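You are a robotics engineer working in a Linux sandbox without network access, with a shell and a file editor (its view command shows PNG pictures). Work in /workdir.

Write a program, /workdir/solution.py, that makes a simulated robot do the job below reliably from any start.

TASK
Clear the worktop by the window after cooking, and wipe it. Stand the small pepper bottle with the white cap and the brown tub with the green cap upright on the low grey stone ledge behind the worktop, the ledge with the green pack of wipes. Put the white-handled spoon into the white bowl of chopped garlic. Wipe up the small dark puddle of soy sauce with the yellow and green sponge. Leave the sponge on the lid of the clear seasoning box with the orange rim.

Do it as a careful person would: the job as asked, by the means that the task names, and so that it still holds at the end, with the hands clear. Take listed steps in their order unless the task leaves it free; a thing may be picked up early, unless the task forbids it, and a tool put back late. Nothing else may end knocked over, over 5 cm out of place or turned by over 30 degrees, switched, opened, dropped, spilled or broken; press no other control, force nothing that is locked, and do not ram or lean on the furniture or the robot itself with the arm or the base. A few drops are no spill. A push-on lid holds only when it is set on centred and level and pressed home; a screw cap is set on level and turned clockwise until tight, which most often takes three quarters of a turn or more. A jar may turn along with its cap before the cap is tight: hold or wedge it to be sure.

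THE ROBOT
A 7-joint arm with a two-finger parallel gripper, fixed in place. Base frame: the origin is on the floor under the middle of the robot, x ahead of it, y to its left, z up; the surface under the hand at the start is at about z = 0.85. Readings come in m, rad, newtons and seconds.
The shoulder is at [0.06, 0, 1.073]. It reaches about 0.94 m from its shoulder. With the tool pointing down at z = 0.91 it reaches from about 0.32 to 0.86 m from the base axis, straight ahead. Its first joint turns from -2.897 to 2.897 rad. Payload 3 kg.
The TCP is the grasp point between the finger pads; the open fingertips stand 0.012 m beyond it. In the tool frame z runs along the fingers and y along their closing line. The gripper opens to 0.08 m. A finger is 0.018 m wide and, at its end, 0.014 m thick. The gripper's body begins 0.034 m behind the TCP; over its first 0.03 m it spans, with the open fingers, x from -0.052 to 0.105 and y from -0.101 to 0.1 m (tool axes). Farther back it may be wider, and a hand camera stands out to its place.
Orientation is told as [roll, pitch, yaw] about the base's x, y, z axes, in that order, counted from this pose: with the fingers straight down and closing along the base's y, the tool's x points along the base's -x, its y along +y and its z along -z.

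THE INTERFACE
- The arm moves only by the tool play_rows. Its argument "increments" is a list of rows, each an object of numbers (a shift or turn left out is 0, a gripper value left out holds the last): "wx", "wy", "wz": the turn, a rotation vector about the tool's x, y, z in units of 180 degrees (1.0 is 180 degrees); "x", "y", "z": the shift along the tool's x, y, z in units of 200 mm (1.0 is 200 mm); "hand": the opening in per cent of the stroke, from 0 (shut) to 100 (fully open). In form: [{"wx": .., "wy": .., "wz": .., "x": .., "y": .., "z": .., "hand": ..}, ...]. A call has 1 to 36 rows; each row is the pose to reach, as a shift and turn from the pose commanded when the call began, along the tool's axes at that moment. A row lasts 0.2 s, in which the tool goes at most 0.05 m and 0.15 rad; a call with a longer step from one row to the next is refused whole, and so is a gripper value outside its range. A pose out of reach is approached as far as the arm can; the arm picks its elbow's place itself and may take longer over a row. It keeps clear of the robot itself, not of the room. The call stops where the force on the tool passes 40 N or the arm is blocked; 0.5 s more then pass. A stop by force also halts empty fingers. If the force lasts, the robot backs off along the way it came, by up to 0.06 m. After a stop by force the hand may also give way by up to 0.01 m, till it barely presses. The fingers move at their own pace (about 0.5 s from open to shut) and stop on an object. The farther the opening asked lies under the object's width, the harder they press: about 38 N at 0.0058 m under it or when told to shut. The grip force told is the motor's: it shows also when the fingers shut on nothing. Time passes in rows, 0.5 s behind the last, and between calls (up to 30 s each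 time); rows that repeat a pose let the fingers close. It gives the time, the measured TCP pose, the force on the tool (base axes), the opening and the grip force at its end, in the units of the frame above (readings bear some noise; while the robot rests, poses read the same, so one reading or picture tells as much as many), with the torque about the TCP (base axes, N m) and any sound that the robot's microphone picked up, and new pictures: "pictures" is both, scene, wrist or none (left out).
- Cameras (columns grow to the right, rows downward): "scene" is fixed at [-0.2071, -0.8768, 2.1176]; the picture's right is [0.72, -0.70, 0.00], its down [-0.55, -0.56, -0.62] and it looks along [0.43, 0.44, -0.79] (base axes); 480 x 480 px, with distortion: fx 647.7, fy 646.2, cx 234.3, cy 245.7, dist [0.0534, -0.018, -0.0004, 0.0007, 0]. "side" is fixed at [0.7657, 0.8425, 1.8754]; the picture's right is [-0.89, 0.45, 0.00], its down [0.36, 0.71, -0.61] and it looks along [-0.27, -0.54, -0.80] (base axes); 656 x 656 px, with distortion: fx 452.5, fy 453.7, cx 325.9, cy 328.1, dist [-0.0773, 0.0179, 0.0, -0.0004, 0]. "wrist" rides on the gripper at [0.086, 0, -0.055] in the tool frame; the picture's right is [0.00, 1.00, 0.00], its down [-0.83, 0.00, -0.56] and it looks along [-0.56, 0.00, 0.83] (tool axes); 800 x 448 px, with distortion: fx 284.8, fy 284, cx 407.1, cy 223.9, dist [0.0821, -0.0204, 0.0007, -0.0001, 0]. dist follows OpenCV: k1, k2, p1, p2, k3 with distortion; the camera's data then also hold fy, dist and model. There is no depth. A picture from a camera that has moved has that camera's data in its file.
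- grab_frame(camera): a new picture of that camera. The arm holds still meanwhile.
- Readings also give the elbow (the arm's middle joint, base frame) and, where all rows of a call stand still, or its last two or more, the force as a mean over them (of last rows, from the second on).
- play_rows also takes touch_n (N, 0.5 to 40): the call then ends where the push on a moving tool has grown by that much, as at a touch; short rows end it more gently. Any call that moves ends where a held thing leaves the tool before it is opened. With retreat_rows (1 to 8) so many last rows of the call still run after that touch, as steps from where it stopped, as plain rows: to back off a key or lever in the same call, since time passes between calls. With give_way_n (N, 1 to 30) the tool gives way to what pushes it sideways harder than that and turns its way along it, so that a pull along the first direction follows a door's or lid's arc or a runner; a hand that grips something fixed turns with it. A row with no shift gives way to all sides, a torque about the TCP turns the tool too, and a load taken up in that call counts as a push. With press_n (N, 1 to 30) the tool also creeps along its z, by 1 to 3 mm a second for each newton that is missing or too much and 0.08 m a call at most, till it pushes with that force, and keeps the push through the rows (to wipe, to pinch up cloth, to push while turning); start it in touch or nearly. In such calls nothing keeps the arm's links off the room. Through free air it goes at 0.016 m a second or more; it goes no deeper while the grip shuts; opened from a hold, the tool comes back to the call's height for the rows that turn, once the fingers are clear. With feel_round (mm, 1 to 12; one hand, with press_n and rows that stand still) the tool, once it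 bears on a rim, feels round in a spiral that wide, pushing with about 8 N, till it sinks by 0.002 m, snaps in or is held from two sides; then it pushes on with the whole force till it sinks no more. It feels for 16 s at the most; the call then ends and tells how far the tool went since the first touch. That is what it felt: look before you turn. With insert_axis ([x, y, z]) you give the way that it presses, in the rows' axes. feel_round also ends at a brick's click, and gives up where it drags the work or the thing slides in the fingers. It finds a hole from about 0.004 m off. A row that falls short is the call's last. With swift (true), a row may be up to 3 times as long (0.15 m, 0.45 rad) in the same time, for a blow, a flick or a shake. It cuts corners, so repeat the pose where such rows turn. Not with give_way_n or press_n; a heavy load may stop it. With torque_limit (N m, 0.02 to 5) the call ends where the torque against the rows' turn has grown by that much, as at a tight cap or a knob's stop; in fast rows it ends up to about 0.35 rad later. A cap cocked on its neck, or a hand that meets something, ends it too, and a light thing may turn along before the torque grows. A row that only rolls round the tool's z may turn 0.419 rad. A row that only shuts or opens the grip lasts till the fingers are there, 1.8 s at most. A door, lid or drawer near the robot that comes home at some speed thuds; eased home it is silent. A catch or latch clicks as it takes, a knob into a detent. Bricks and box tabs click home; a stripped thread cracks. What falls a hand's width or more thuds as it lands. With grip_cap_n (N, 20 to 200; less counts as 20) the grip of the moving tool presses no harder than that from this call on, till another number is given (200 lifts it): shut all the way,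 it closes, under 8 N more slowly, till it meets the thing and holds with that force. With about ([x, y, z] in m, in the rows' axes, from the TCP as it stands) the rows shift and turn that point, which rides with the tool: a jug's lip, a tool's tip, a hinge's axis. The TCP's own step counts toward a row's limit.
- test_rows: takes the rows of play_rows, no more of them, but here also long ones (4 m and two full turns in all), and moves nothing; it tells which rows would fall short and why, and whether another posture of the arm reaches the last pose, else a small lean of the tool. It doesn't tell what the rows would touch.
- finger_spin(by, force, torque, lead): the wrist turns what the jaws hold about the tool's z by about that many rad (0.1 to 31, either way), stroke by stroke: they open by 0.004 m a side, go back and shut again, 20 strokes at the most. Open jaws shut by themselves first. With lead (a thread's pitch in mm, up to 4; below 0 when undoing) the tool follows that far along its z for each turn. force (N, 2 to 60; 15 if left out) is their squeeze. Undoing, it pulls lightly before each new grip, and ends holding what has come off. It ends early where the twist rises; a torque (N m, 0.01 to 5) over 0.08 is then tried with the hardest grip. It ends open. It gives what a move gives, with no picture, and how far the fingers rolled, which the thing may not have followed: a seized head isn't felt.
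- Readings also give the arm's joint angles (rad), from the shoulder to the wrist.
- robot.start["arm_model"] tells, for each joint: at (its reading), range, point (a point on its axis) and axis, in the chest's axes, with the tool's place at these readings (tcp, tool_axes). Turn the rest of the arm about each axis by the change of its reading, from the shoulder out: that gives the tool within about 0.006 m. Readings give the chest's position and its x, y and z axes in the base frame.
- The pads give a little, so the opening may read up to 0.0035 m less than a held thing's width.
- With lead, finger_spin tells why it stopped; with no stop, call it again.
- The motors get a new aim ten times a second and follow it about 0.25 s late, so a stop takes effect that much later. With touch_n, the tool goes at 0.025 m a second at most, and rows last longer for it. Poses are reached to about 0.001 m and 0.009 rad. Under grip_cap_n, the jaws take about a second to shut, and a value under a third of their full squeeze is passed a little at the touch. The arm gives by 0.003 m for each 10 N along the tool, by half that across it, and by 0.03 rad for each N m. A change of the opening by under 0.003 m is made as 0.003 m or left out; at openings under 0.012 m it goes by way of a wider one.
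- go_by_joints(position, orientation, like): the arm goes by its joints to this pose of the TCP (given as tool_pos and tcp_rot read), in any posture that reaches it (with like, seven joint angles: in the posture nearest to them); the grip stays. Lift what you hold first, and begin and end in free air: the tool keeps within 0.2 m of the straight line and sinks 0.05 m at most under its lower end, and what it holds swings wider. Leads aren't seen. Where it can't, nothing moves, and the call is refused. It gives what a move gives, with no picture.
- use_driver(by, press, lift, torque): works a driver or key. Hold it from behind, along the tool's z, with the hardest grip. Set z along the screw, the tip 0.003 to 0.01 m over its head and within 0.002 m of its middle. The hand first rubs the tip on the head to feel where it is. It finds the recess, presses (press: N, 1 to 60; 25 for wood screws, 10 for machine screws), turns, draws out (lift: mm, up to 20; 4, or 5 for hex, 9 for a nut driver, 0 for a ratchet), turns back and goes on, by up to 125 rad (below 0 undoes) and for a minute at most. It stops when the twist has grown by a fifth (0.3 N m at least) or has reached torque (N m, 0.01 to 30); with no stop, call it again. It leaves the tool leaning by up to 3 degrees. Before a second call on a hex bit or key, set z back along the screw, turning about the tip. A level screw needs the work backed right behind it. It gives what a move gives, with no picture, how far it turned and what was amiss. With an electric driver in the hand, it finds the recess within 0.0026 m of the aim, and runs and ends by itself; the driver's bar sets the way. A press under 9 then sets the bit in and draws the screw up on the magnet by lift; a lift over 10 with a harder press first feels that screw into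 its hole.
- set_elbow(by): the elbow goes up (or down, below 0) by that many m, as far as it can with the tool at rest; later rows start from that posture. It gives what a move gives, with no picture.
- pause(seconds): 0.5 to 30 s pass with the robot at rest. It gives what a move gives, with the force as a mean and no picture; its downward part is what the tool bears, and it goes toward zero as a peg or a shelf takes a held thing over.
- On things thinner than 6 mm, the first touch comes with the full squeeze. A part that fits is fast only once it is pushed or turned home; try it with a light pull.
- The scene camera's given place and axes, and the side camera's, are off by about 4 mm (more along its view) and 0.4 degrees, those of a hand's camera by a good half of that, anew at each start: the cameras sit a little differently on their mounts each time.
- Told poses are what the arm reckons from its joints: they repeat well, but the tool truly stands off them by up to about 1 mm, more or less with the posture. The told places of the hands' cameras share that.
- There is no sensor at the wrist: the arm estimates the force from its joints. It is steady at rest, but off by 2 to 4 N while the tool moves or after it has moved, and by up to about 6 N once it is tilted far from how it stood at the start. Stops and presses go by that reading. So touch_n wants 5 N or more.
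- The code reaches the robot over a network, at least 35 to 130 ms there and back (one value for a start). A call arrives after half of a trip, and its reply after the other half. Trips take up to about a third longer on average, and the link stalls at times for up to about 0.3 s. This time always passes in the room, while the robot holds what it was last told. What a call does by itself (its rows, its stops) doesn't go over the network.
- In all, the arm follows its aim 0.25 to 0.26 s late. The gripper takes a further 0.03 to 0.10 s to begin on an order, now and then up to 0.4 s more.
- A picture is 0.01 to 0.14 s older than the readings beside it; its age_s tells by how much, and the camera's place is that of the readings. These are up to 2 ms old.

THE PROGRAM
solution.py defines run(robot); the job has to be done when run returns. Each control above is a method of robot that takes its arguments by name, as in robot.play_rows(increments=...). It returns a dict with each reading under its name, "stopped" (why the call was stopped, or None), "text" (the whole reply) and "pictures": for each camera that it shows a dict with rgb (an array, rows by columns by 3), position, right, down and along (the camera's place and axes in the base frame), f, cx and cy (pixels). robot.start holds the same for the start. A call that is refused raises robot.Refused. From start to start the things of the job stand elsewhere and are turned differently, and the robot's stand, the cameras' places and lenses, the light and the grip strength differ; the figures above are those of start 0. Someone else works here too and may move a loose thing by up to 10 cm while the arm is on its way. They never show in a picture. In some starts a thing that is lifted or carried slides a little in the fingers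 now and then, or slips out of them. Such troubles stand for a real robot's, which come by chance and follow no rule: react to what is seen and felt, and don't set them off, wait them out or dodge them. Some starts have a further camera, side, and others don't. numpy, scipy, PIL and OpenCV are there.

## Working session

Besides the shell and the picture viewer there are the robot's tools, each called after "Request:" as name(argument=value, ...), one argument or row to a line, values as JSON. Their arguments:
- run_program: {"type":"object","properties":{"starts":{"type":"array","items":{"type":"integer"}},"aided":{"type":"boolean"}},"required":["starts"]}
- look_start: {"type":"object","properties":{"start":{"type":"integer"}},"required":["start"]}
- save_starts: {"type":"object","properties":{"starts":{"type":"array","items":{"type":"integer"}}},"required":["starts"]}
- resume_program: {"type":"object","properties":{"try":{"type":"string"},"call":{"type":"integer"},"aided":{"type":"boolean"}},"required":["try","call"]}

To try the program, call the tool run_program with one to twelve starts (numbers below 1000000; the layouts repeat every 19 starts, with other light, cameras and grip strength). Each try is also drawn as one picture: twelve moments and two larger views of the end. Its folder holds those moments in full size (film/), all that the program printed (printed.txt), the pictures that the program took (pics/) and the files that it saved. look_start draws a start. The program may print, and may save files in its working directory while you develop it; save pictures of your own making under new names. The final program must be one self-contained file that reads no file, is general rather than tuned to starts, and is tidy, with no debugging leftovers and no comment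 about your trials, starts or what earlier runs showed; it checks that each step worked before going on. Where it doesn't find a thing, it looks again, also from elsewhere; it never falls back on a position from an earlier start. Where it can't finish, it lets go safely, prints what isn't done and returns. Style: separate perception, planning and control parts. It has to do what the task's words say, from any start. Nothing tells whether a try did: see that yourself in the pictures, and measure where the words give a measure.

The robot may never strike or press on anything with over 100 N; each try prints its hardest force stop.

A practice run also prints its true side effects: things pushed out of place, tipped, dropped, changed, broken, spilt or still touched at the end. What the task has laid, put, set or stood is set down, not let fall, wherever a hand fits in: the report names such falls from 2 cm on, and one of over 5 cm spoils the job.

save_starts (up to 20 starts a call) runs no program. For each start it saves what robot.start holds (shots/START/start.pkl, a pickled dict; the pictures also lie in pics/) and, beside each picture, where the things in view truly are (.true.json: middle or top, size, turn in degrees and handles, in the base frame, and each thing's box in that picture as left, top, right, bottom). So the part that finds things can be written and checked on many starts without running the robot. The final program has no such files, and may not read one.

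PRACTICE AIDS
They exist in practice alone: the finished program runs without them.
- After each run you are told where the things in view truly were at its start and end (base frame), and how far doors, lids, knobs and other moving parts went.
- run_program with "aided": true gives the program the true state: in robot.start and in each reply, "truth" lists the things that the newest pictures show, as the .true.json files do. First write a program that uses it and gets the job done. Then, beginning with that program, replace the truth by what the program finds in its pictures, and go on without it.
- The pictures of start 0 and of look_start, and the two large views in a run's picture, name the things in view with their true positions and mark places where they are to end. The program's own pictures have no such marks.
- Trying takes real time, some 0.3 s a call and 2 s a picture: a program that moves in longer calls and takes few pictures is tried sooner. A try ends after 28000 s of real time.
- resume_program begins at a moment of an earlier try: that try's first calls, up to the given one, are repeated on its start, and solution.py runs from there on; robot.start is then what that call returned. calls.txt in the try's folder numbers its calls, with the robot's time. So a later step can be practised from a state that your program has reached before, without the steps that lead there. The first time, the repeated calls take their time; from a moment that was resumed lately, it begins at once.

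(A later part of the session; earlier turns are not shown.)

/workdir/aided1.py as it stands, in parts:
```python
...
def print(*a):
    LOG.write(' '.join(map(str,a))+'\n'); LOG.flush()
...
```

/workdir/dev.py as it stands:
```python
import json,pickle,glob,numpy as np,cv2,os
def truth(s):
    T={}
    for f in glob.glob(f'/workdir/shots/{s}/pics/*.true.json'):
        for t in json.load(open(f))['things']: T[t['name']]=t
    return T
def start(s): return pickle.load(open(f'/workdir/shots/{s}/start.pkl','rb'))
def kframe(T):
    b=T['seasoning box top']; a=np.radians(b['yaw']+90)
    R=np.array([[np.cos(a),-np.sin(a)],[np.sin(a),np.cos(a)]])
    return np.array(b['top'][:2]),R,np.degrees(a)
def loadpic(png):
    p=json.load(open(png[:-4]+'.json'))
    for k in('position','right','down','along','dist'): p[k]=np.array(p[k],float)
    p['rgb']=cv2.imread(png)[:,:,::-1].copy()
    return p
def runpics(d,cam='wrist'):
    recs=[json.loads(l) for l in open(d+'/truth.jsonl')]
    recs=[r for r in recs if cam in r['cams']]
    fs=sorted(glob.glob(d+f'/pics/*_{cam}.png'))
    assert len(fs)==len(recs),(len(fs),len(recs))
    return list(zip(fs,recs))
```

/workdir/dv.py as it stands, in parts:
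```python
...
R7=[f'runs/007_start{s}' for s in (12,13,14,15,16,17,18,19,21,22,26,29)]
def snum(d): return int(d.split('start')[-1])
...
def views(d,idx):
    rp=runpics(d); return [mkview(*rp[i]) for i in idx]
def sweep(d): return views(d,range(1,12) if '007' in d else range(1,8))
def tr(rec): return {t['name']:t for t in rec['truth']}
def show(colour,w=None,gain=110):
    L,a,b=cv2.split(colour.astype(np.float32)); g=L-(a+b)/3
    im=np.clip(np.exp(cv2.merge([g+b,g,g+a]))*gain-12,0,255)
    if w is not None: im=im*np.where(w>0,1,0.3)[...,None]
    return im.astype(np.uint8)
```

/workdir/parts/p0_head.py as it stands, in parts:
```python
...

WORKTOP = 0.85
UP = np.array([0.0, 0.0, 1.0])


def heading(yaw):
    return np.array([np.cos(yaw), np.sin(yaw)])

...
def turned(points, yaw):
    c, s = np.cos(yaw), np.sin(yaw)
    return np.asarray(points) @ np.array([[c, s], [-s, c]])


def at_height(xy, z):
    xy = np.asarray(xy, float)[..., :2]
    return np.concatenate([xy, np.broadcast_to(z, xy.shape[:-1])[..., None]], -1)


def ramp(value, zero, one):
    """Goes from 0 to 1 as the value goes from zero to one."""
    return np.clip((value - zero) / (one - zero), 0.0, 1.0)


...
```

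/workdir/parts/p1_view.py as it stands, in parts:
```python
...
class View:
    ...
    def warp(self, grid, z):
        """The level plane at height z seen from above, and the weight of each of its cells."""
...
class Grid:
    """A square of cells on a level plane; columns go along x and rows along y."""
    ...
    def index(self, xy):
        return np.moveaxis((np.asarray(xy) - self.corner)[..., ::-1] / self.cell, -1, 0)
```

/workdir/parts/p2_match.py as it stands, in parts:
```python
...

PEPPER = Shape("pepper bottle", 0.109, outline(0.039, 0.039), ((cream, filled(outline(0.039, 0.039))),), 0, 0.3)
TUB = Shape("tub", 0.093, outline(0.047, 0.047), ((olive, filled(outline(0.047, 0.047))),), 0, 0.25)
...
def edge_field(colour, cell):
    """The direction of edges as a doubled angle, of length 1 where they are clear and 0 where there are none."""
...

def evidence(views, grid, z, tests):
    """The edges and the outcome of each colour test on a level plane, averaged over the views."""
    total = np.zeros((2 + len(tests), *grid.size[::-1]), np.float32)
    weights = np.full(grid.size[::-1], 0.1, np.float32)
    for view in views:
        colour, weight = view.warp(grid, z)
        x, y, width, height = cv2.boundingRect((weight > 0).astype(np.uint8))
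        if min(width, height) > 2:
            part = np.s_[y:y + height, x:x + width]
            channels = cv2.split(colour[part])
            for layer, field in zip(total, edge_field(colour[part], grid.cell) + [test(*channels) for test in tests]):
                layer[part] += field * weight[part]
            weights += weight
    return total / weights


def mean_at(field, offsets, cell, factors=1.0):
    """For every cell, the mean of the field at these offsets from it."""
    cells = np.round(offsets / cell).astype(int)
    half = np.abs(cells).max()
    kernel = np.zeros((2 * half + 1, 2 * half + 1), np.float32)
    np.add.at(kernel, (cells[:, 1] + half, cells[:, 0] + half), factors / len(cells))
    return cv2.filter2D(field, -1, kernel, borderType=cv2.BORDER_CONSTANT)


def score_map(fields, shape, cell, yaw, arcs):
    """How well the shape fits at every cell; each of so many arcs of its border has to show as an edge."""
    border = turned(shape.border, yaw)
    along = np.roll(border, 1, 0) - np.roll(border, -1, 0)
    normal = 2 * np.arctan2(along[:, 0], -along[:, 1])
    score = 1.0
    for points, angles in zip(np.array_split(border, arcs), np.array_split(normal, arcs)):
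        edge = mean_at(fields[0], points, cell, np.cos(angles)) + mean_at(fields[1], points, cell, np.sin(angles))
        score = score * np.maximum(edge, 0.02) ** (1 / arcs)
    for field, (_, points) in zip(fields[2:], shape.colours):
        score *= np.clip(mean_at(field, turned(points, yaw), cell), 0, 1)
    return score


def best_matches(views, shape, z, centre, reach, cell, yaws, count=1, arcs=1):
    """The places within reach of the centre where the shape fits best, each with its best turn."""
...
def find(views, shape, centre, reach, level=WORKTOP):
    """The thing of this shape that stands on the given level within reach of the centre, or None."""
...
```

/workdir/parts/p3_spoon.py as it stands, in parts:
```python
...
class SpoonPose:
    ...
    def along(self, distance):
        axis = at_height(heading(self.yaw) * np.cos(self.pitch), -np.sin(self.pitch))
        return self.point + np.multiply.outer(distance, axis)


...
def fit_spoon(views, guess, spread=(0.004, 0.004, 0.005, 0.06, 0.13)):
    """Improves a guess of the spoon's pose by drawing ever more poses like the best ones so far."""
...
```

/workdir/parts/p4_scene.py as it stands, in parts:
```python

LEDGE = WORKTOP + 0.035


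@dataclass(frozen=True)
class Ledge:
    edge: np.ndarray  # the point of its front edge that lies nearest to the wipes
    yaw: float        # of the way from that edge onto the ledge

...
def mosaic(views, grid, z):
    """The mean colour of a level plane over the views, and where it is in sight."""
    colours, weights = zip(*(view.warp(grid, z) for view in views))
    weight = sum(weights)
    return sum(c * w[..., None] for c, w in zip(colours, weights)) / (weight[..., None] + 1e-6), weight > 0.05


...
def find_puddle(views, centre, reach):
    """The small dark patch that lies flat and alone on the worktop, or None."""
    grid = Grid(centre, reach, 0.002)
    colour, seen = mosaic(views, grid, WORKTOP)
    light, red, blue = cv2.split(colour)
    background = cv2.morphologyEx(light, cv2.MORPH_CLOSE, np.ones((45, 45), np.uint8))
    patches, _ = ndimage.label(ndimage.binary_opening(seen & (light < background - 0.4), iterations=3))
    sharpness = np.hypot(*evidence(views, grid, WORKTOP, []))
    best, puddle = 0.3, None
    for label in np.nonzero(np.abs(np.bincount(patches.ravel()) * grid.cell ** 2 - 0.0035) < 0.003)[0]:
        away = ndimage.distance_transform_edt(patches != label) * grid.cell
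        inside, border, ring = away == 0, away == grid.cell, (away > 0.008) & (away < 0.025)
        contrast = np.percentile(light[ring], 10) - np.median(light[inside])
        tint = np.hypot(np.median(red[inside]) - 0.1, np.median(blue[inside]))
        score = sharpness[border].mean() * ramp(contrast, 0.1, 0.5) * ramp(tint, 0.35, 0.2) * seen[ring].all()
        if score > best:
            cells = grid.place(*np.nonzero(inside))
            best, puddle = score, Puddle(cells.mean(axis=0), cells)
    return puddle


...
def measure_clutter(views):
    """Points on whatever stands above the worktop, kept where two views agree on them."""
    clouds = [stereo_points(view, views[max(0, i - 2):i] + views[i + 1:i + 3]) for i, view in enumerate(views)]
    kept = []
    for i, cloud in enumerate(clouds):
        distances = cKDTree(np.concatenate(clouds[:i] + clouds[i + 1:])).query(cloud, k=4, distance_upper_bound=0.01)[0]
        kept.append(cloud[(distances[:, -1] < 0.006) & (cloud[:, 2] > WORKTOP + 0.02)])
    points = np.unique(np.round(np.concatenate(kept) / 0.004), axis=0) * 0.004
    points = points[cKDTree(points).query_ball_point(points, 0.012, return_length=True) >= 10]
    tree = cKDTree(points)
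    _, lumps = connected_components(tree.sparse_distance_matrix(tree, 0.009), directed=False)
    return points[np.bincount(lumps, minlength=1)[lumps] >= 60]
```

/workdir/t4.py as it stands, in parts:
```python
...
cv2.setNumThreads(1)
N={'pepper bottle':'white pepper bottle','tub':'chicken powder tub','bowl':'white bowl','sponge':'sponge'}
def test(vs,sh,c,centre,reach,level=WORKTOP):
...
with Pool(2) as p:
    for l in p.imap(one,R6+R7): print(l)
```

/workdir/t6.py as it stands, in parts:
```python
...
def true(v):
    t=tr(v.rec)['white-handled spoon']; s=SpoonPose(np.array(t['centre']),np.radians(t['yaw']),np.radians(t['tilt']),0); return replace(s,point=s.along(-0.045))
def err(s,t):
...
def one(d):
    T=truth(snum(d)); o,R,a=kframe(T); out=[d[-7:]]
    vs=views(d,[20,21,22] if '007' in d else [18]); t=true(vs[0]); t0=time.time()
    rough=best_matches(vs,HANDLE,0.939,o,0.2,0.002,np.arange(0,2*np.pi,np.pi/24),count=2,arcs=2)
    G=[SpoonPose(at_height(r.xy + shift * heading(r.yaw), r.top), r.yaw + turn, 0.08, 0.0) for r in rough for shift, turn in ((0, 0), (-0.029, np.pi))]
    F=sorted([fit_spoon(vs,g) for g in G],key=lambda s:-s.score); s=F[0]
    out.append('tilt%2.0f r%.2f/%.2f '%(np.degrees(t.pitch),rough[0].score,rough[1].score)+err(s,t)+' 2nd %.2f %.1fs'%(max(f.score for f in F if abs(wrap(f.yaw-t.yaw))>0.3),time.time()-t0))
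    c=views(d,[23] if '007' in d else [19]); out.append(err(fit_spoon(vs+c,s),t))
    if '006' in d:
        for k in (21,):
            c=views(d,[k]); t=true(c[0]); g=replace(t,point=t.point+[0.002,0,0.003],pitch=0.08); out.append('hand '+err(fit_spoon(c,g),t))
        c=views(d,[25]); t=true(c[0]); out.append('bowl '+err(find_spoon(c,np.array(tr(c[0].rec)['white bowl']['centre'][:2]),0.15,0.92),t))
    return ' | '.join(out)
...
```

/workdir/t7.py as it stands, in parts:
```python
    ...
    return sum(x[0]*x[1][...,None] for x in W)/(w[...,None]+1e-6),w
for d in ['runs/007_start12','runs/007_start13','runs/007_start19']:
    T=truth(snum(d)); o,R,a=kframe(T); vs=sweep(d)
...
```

View /workdir/v/a.png

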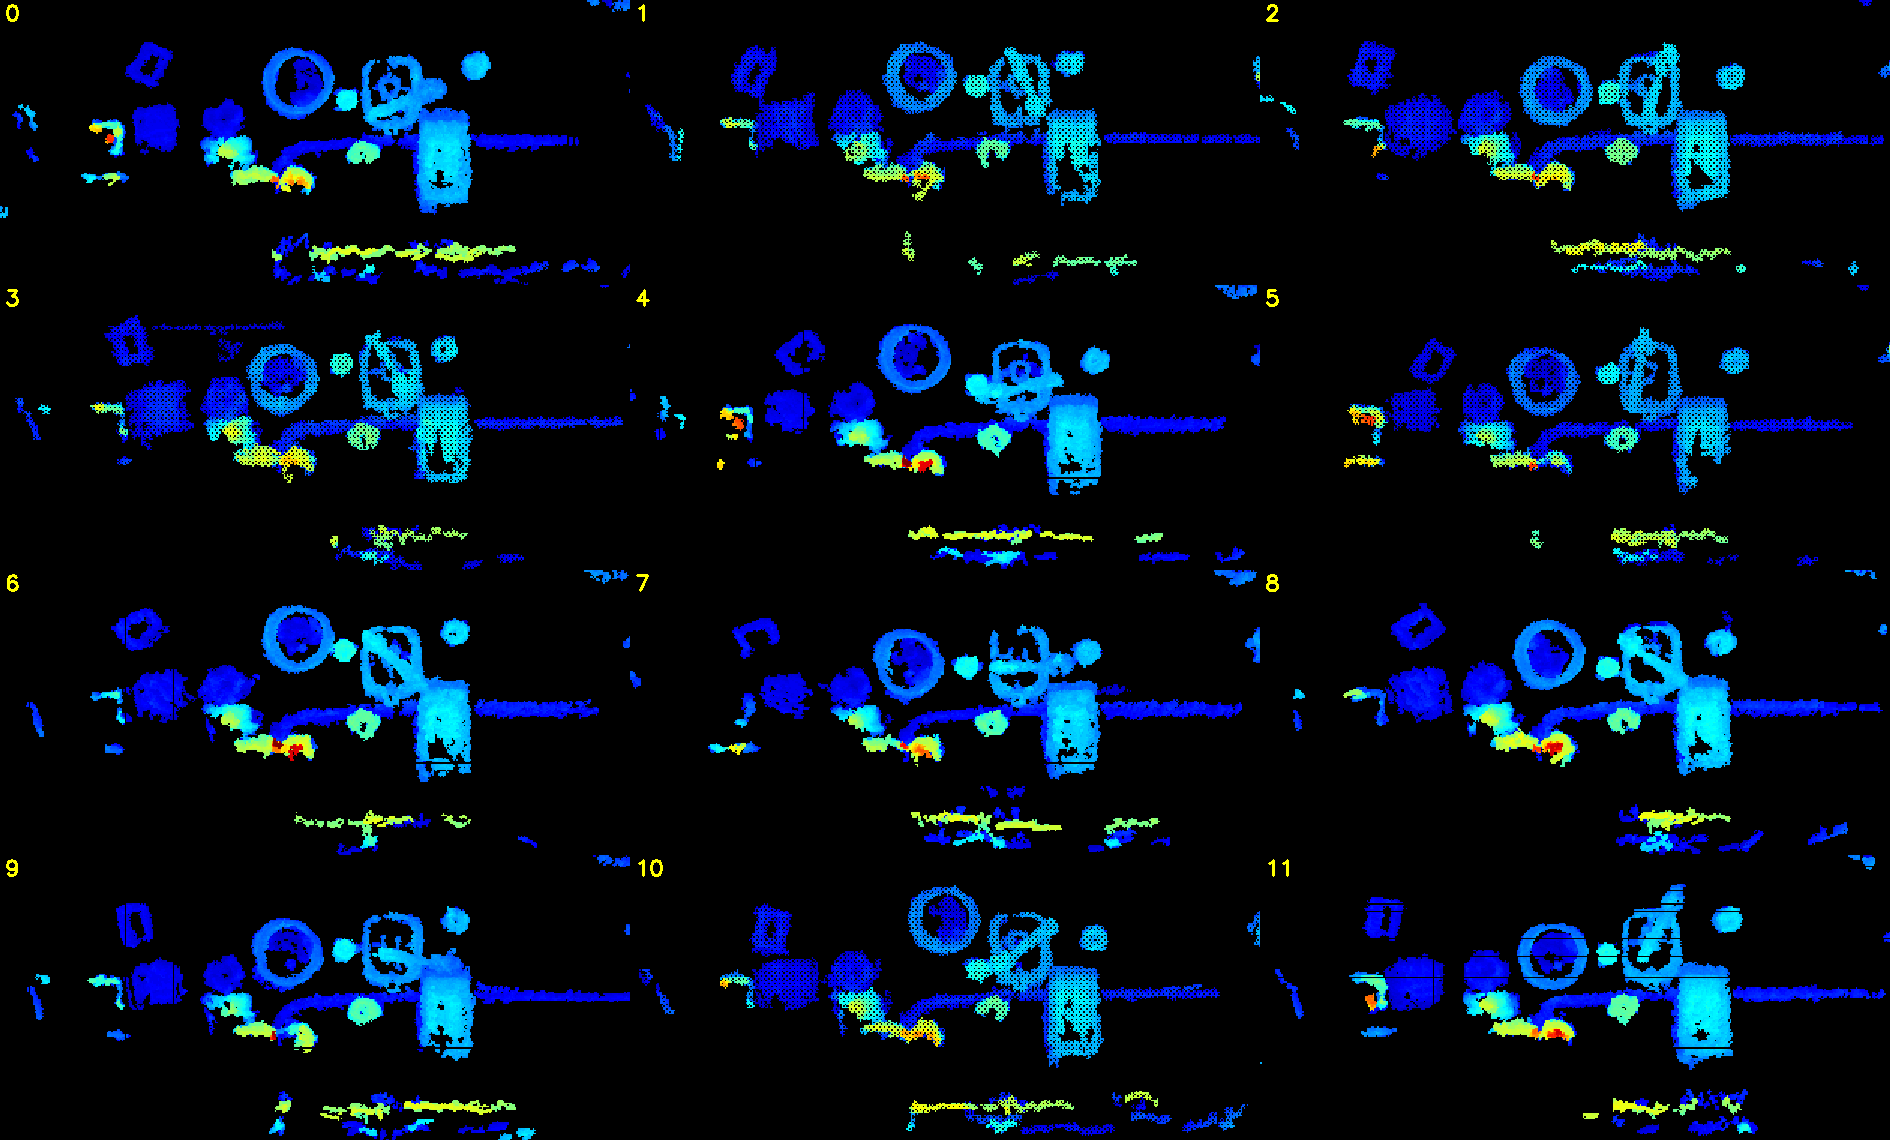

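```bash
cd /workdir && cat > t10.py <<'EOF'
from dv import *
from scipy import optimize
from multiprocessing import Pool
cv2.setNumThreads(1)
N={'pepper bottle':'white pepper bottle','tub':'chicken powder tub','bowl':'white bowl','sponge':'sponge'}
def remount(v,m):
    import copy; v=copy.copy(v)
    v.position=v.position+m[:3]@v.axes; v.axes=Rotation.from_rotvec(m[3:]).as_matrix()@v.axes; return v
def calibrate(vs,things):
    rows=[(k,v.position,v.axes,v.axes@(at_height(s.xy,s.top)-v.position),s.top) for k,(sh,t) in enumerate(things) for v in vs
          for s in best_matches([v],sh,t.top,t.xy,0.015,0.001,[t.yaw],arcs=5) if s.score>0.35]
    which,pos,axes,rays,tops=map(np.array,zip(*rows))
    def res(m):
        origin=pos+m[:3]@axes; d=np.einsum('nj,nji->ni',rays@Rotation.from_rotvec(m[3:]).as_matrix(),axes)
        xy=origin[:,:2]+d[:,:2]*((tops-origin[:,2])/d[:,2])[:,None]
        mean=np.array([xy[which==k].mean(0) for k in which])
        return np.r_[(xy-mean).ravel()/0.0008,m[:3]/0.0025,m[3:]/0.004]
    r=optimize.least_squares(res,np.zeros(6),loss='soft_l1',x_scale=0.003)
    return r.x,len(rows),np.std(res(np.zeros(6))[:-6])*0.8,np.std(r.fun[:-6])*0.8
def one(d):
    T=truth(snum(d)); o,R,a=kframe(T); vs=sweep(d)
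    C=lambda sh: np.array(T[N[sh.name]]['centre'][:2]) if sh.name in N else o
    S=(PEPPER,TUB,BOWL,SPONGE,BOX)
    things=[(sh,find(vs,sh,C(sh),0.03)) for sh in S]
    m,n,r0,r1=calibrate(vs,things)
    out='%s n%d rms %.1f>%.1f m %s %s'%(d[-7:],n,r0,r1,np.round(m[:3]*1000,1),np.round(np.degrees(m[3:]),2))
    for sh,k in ((PEPPER,12),(TUB,16),(SPONGE,28)):
        for idx in ([k,k+1,k+2],[k+3]):
            L=views(d,idx); e=[find(x,sh,C(sh),0.03) for x in (L,[remount(v,m) for v in L])]
            out+=' | '+'>'.join('%.0f'%(1000*np.linalg.norm(s.xy-C(sh))) if s else '-' for s in e)
    L=views(d,[20,21,22,23]); t=tr(L[0].rec)['white-handled spoon']; t=SpoonPose(np.array(t['centre']),np.radians(t['yaw']),np.radians(t['tilt']),0); t=replace(t,point=t.along(-0.045))
    for x in (L,[remount(v,m) for v in L]):
        s=fit_spoon(x,t); out+=' sp %.2f %s'%(s.score,np.round(1000*np.r_[turned((s.point-t.point)[:2],-t.yaw),s.point[2]-t.point[2]]))
    return out
with Pool(2) as p:
    for l in p.imap(one,R7): print(l)
d='runs/007_start13'; T=truth(13); o,R,a=kframe(T); vs=sweep(d)
m,s=mosaic(vs,Grid(o+R@[-0.054,-0.99],0.2,0.001),0.85); cv2.imwrite('v/a.png',show(m,s,200))
EOF
time python t10.py
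```

```text
start12 n28 rms 1.3>0.6 m [-1.   0.2 -2.4] [-0.01  0.18 -0.  ] | 2>1 | 1>2 | 2>2 | 1>2 | 1>1 | 1>0 sp 0.65 [ 3. -1. -2.] sp 0.66 [ 0. -2. -3.]
start13 n28 rms 1.8>0.9 m [-0.   2.   3.6] [0.12 0.12 0.02] | 3>1 | 2>3 | 4>1 | 1>3 | 4>1 | 5>6 sp 0.65 [-2. -0.  2.] sp 0.64 [ 1. -1.  1.]
start14 n27 rms 1.7>0.6 m [1.1 0.3 3.7] [ 0.13 -0.01 -0.07] | 1>3 | 3>2 | 2>3 | 3>4 | 3>0 | 4>2 sp 0.53 [-1.  2.  2.] sp 0.65 [-2. -0. -0.]
start15 n28 rms 2.3>1.0 m [-1.1  1.6  4.4] [ 0.16  0.19 -0.05] | 3>1 | 2>4 | 3>2 | 1>2 | 5>0 | 9>3 sp 0.65 [-2.  1.  2.] sp 0.67 [ 1. -1.  1.]
start16 n28 rms 1.2>0.7 m [-0.5  0.1 -3.2] [ 0.1  -0.07  0.03] | 2>2 | 3>2 | 2>2 | 4>2 | 2>3 | 4>2 sp 0.66 [-1.  0. -6.] sp 0.64 [-1. -0. -5.]
start17 n30 rms 1.9>0.8 m [ 3.1 -0.2 -4.2] [0.04 0.04 0.05] | 2>1 | 2>1 | 2>1 | 2>1 | 3>1 | 4>1 sp 0.51 [-2.  3. -4.] sp 0.64 [ 0.  1. -2.]
start18 n27 rms 1.4>0.9 m [-2.2 -0.5  1.7] [ 0.31 -0.2  -0.14] | 2>1 | 0>1 | 3>1 | 1>1 | 4>2 | 1>1 sp 0.63 [ 0.  0. -4.] sp 0.67 [ 0.  1. -2.]
start19 n29 rms 1.8>1.2 m [ 4.3  1.1 -2.1] [0.23 0.05 0.07] | 4>2 | 3>1 | 5>1 | 3>2 | 4>1 | 4>0 sp 0.57 [-4. -1. -5.] sp 0.63 [-1. -0.  0.]
start21 n26 rms 1.4>0.7 m [-1.5  0.8  2.5] [-0.05  0.19  0.08] | 4>2 | 2>0 | 5>1 | 4>2 | 6>3 | 5>3 sp 0.49 [-0. -5. -1.] sp 0.64 [-0. -1. -4.]
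start22 n29 rms 2.5>1.7 m [-1.   0.7 -5.7] [0.21 0.29 0.09] | 3>3 | 2>4 | 3>3 | 3>4 | 3>1 | 1>5 sp 0.59 [ 4. -2. -3.] sp 0.65 [ 2. -2.  1.]
start26 n29 rms 1.5>0.6 m [1.8 0.3 0.7] [ 0.07 -0.15 -0.1 ] | 1>3 | 4>4 | 1>3 | 4>5 | 2>2 | 4>7 sp 0.67 [1. 1. 1.] sp 0.64 [-1.  3.  2.]
start29 n28 rms 1.0>0.5 m [0.  0.7 2.3] [-0.01 -0.04  0.06] | 2>0 | 0>1 | 2>0 | 1>0 | 3>1 | 3>2 sp 0.68 [-1.  2. -5.] sp 0.68 [-1.  1. -4.]
real	0m29.450s
user	0m55.970s
sys	0m0.795s
```

View /workdir/v/a.png

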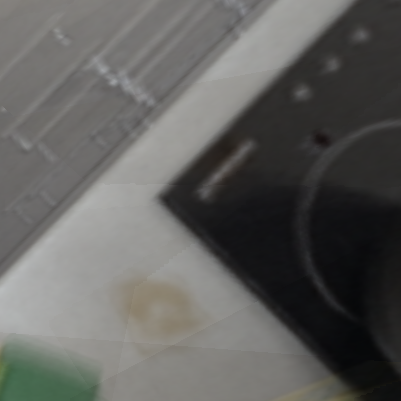

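```bash
cd /workdir && cat > t11.py <<'EOF'
src=open('t10.py').read(); exec(src[:src.index('def one')])
def one(d):
    T=truth(snum(d)); o,R,a=kframe(T); vs=sweep(d)
    C=lambda sh: np.array(T[N[sh.name]]['centre'][:2]) if sh.name in N else o
    things=[(sh,find(vs,sh,C(sh),0.03)) for sh in (PEPPER,TUB,BOWL,SPONGE,BOX)]
    m=calibrate(vs,things)[0]; out=d[-7:]
    for mm in (m*0,m):
        X=np.concatenate([measure_clutter([remount(v,mm) for v in V]) for V in (vs,views(d,[24,25,26]))]); q=(X[:,:2]-o)@R
        out+=' || n%d'%len(X)
        for c,r,z in (((0.04,-0.439),0.04,0.896),((0.168,-0.072),0.04,0.984),((0.07,-0.626),0.04,0.883)):
            k=np.linalg.norm(q-c,axis=1)<r
            cell=np.unique(np.round(X[k,:2]/0.008),axis=0,return_inverse=True)[1].ravel()
            med=ndimage.median(X[k,2],cell,np.unique(cell)) if k.any() else [0]
            out+=' | %3.0f %3.0f'%(1000*(X[k,2].max(initial=0)-z),1000*(np.max(med)-z))
    return out
with Pool(2) as p:
    for l in p.imap(one,R7): print(l)
EOF
time python t11.py
```

```text
start12 || n47899 |  -8 -16 |  12   4 |   5   1 || n50219 |   0 -12 |  12   6 |   9   1
start13 || n35776 |  12  -4 |  12   4 |  21  13 || n34933 |   0 -12 |   8  -8 |  13   5
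start14 || n44853 |   8  -8 |  20  14 |  17  13 || n42484 |   0 -12 |  12   8 |  13   5
start15 || n40947 |   8  -4 |  24  16 |  25  17 || n39847 |   8  -8 |  16   4 |  13   7
start16 || n42275 |   0 -12 |   8   0 |   9   1 || n44350 |   0 -12 |  12   0 |  13   7
start17 || n32159 |   4 -16 |   8   2 |   5  -1 || n35700 |   8  -8 |  12   4 |  13   9
start18 || n41474 |  12  -2 |  12   8 |  17  13 || n40127 |   8   0 |  12   2 |  13   9
start19 || n35718 |  -4  -6 |  12  -4 |   5   1 || n38355 |  -4 -12 |  16   0 |   9   5
start21 || n46170 |   4  -8 |  16   8 |  21  13 || n45990 |   4  -8 |  16   2 |  13   5
start22 || n29725 |  -8 -16 |   8  -8 |   9   5 || n35140 |   4  -4 |  12   8 |  13  13
start26 || n39971 |   4  -6 |  12  -4 |  17   5 || n40470 |   4 -10 |  12   0 |  13   5
start29 || n50650 |   4  -8 |  12  10 |  13   5 || n49368 |   4 -12 |  12   2 |   9   1
real	2m0.494s
user	3m35.052s
sys	0m19.645s
```

```bash
cd /workdir && python - <<'EOF'
s=open('parts/p4_scene.py').read()
s=s.replace("""        contrast = np.percentile(light[ring], 10) - np.median(light[inside])
        tint = np.hypot(np.median(red[inside]) - 0.1, np.median(blue[inside]))
        score = sharpness[border].mean() * ramp(contrast, 0.1, 0.5) * ramp(tint, 0.35, 0.2) * seen[ring].all()
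""","""        stone = np.percentile(light[ring], 10)
        tint = np.hypot(np.median(red[inside]) - 0.1, np.median(blue[inside]))
        score = (sharpness[border].mean() * ramp(stone - np.median(light[inside]), 0.1, 0.6)
                 * ramp(stone, -1.0, -0.6) * ramp(tint, 0.35, 0.2) * seen[ring].all())
""")
s=s.replace('''    """Points on whatever stands above the worktop, kept where two views agree on them."""''','''    """Points on top of whatever stands on the worktop, kept where two views agree on them."""''')
s=s.replace("""    return points[np.bincount(lumps, minlength=1)[lumps] >= 60]
""","""    points = points[np.bincount(lumps, minlength=1)[lumps] >= 60][::-1]
    tops = points[np.unique(points[:, :2], axis=0, return_index=True)[1]] - STEREO_NOISE * UP
    tops[tops[:, 2] > WORKTOP + 0.16, 2] = TALLEST  # thin necks of bottles escape the stereo
    return tops[tops[:, 2] > WORKTOP + 0.025]
""")
s=s.replace("LEDGE = WORKTOP + 0.035\n\n\n","")
s=s.replace("\n\n@dataclass(frozen=True)\nclass Ledge","\n@dataclass(frozen=True)\nclass Ledge")
open('parts/p4_scene.py','w').write(s)

s=open('parts/p0_head.py').read()
s=s.replace("WORKTOP = 0.85\n","""WORKTOP = 0.85
LEDGE = WORKTOP + 0.035
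LID = WORKTOP + 0.082
TALLEST = WORKTOP + 0.28
STEREO_NOISE = 0.008
""")
open('parts/p0_head.py','w').write(s)

s=open('parts/p2_match.py').read()
old=s[s.index("def evidence"):s.index("def mean_at")]
new='''def evidence(views, grid, z, tests):
    """The edges, the doubt and the outcome of each colour test on a level plane, averaged over the views."""
    weights = np.full(grid.size[::-1], 0.1, np.float32)
    total = np.float32([0, 0] + [0.35] * (1 + len(tests)))[:, None, None] * weights
    for view in views:
        colour, weight = view.warp(grid, z)
        x, y, width, height = cv2.boundingRect((weight > 0).astype(np.uint8))
        if min(width, height) > 2:
            part = np.s_[y:y + height, x:x + width]
            fields = edge_field(colour[part], grid.cell) + [0] + [test(*cv2.split(colour[part])) for test in tests]
            for layer, field in zip(total, fields):
                layer[part] += field * weight[part]
            weights += weight
    return total / weights


'''
s=s.replace(old,new)
s=s.replace("""        edge = mean_at(fields[0], points, cell, np.cos(angles)) + mean_at(fields[1], points, cell, np.sin(angles))
""","""        edge = sum(mean_at(field, points, cell, factors)
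                   for field, factors in zip(fields, (np.cos(angles), np.sin(angles), 1.0)))
""")
s=s.replace("zip(fields[2:], shape.colours)","zip(fields[3:], shape.colours)")
open('parts/p2_match.py','w').write(s)
s=open('parts/p4_scene.py').read()
s=s.replace("np.hypot(*evidence(views, grid, WORKTOP, []))","np.hypot(*evidence(views, grid, WORKTOP, [])[:2])")
open('parts/p4_scene.py','w').write(s)
EOF
sed -i 's/R6+R7): print/R6[:2]+R7[:9]): print/' t4.py; time python t4.py
```

```text
_start1 | pep 0.85/0.22 e5 | tub 0.88/0.14 e6 | bow 0.88/0.11 e5 | spo 0.81/0.14 e7 | sea 0.81/0.07 e6 | pac 0.56/0.13 e12 | 
      | pep 0.83/0.20 e4 ledge 0.85/0.23 e4 | tub 0.74/0.13 e5 ledge 0.75/0.12 e5
_start2 | pep 0.96/0.21 e0 | tub 0.89/0.14 e1 | bow 0.90/0.11 e2 | spo 0.84/0.14 e2 | sea 0.67/0.08 e2 | pac 0.57/0.23 e10 | 
      | pep 0.83/0.30 e1 ledge 0.82/0.23 e1 | tub 0.75/0.13 e1 ledge 0.74/0.14 e1
start12 | pep 0.89/0.22 e2 | tub 0.88/0.13 e1 | bow 0.78/0.09 e2 | spo 0.86/0.16 e4 | sea 0.74/0.08 e2 | pac 0.45/0.14 e11 | 
      | pep 0.93/0.18 e2 0.57/0.21 e1 | tub 0.90/0.12 e2 0.79/0.14 e1 | bow 0.83/0.05 e3 0.41/0.06 e2 | spo 0.91/0.13 e1 0.81/0.14 e1 | sea 0.49/0.12 e4 0.51/0.09 e3
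start13 | pep 0.60/0.23 e2 | tub 0.79/0.13 e3 | bow 0.73/0.09 e4 | spo 0.78/0.14 e5 | sea 0.41/0.07 e3 | pac 0.37/0.13 e13 | 
      | pep 0.92/0.14 e3 0.74/0.27 e2 | tub 0.89/0.12 e4 0.78/0.14 e1 | bow 0.86/0.07 e3 0.27/0.06 e4 | spo 0.81/0.12 e4 0.40/0.14 e5 | sea 0.59/0.09 e3 0.27/0.09 e2
start14 | pep 0.59/0.24 e3 | tub 0.85/0.14 e1 | bow 0.81/0.13 e1 | spo 0.77/0.14 e2 | sea 0.49/0.07 e2 | pac 0.43/0.13 e7 | 
      | pep 0.91/0.23 e1 0.58/0.25 e3 | tub 0.89/0.13 e2 0.78/0.15 e3 | bow 0.84/0.04 e2 0.28/0.06 e2 | spo 0.75/0.12 e3 0.41/0.14 e6 | sea 0.62/0.08 e3 0.36/0.08 e2
start15 | pep 0.53/0.21 e1 | tub 0.80/0.14 e4 | bow 0.73/0.11 e3 | spo 0.77/0.15 e4 | sea 0.54/0.07 e3 | pac 0.43/0.13 e10 | 
      | pep 0.93/0.18 e3 0.59/0.25 e2 | tub 0.90/0.13 e3 0.81/0.12 e1 | bow 0.86/0.04 e3 0.22/0.06 e5 | spo 0.78/0.12 e5 0.40/0.14 e9 | sea 0.72/0.08 e2 0.21/0.09 e1
start16 | pep 0.79/0.18 e4 | tub 0.74/0.13 e4 | bow 0.85/0.07 e4 | spo 0.85/0.14 e7 | sea 0.63/0.11 e3 | pac 0.48/0.15 e18 | 
      | pep 0.90/0.14 e2 0.47/0.20 e3 | tub 0.89/0.13 e2 0.78/0.15 e3 | bow 0.88/0.06 e3 0.21/0.06 e7 | spo 0.89/0.12 e2 0.83/0.14 e4 | sea 0.41/0.14 e2 0.40/0.08 e5
start17 | pep 0.81/0.20 e2 | tub 0.85/0.14 e3 | bow 0.57/0.08 e4 | spo 0.75/0.13 e4 | sea 0.53/0.07 e3 | pac 0.38/0.18 e16 | 
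      | pep 0.91/0.14 e2 0.61/0.26 e2 | tub 0.88/0.12 e2 0.76/0.14 e3 | bow 0.87/0.06 e2 0.20/0.08 e3 | spo 0.86/0.12 e3 0.81/0.14 e4 | sea 0.62/0.06 e4 0.36/0.07 e1
start18 | pep 0.82/0.21 e2 | tub 0.74/0.14 e1 | bow 0.85/0.09 e2 | spo 0.82/0.15 e4 | sea 0.59/0.09 e2 | pac 0.50/0.16 e14 | 
      | pep 0.93/0.16 e2 0.57/0.23 e0 | tub 0.89/0.13 e3 0.80/0.14 e1 | bow 0.92/0.06 e2 0.33/0.07 e1 | spo 0.88/0.12 e4 0.60/0.13 e1 | sea 0.63/0.05 e2 0.28/0.07 e3
start19 | pep 0.80/0.22 e4 | tub 0.79/0.14 e4 | bow 0.71/0.07 e4 | spo 0.73/0.15 e5 | sea 0.77/0.10 e4 | pac 0.51/0.15 e16 | 
      | pep 0.92/0.16 e4 0.61/0.28 e3 | tub 0.88/0.13 e5 0.78/0.15 e3 | bow 0.91/0.14 e4 0.26/0.07 e4 | spo 0.90/0.12 e4 0.85/0.13 e4 | sea 0.72/0.12 e4 0.51/0.09 e1
start21 | pep 0.81/0.22 e5 | tub 0.72/0.14 e4 | bow 0.90/0.10 e5 | spo 0.88/0.14 e6 | sea 0.55/0.08 e4 | pac 0.49/0.14 e13 | 
      | pep 0.93/0.12 e4 0.51/0.23 e2 | tub 0.88/0.12 e5 0.81/0.14 e4 | bow 0.92/0.05 e5 0.36/0.06 e4 | spo 0.90/0.12 e6 0.67/0.14 e5 | sea 0.61/0.05 e5 0.27/0.08 e3
real	2m16.511s
user	4m3.676s
sys	0m0.913s
```

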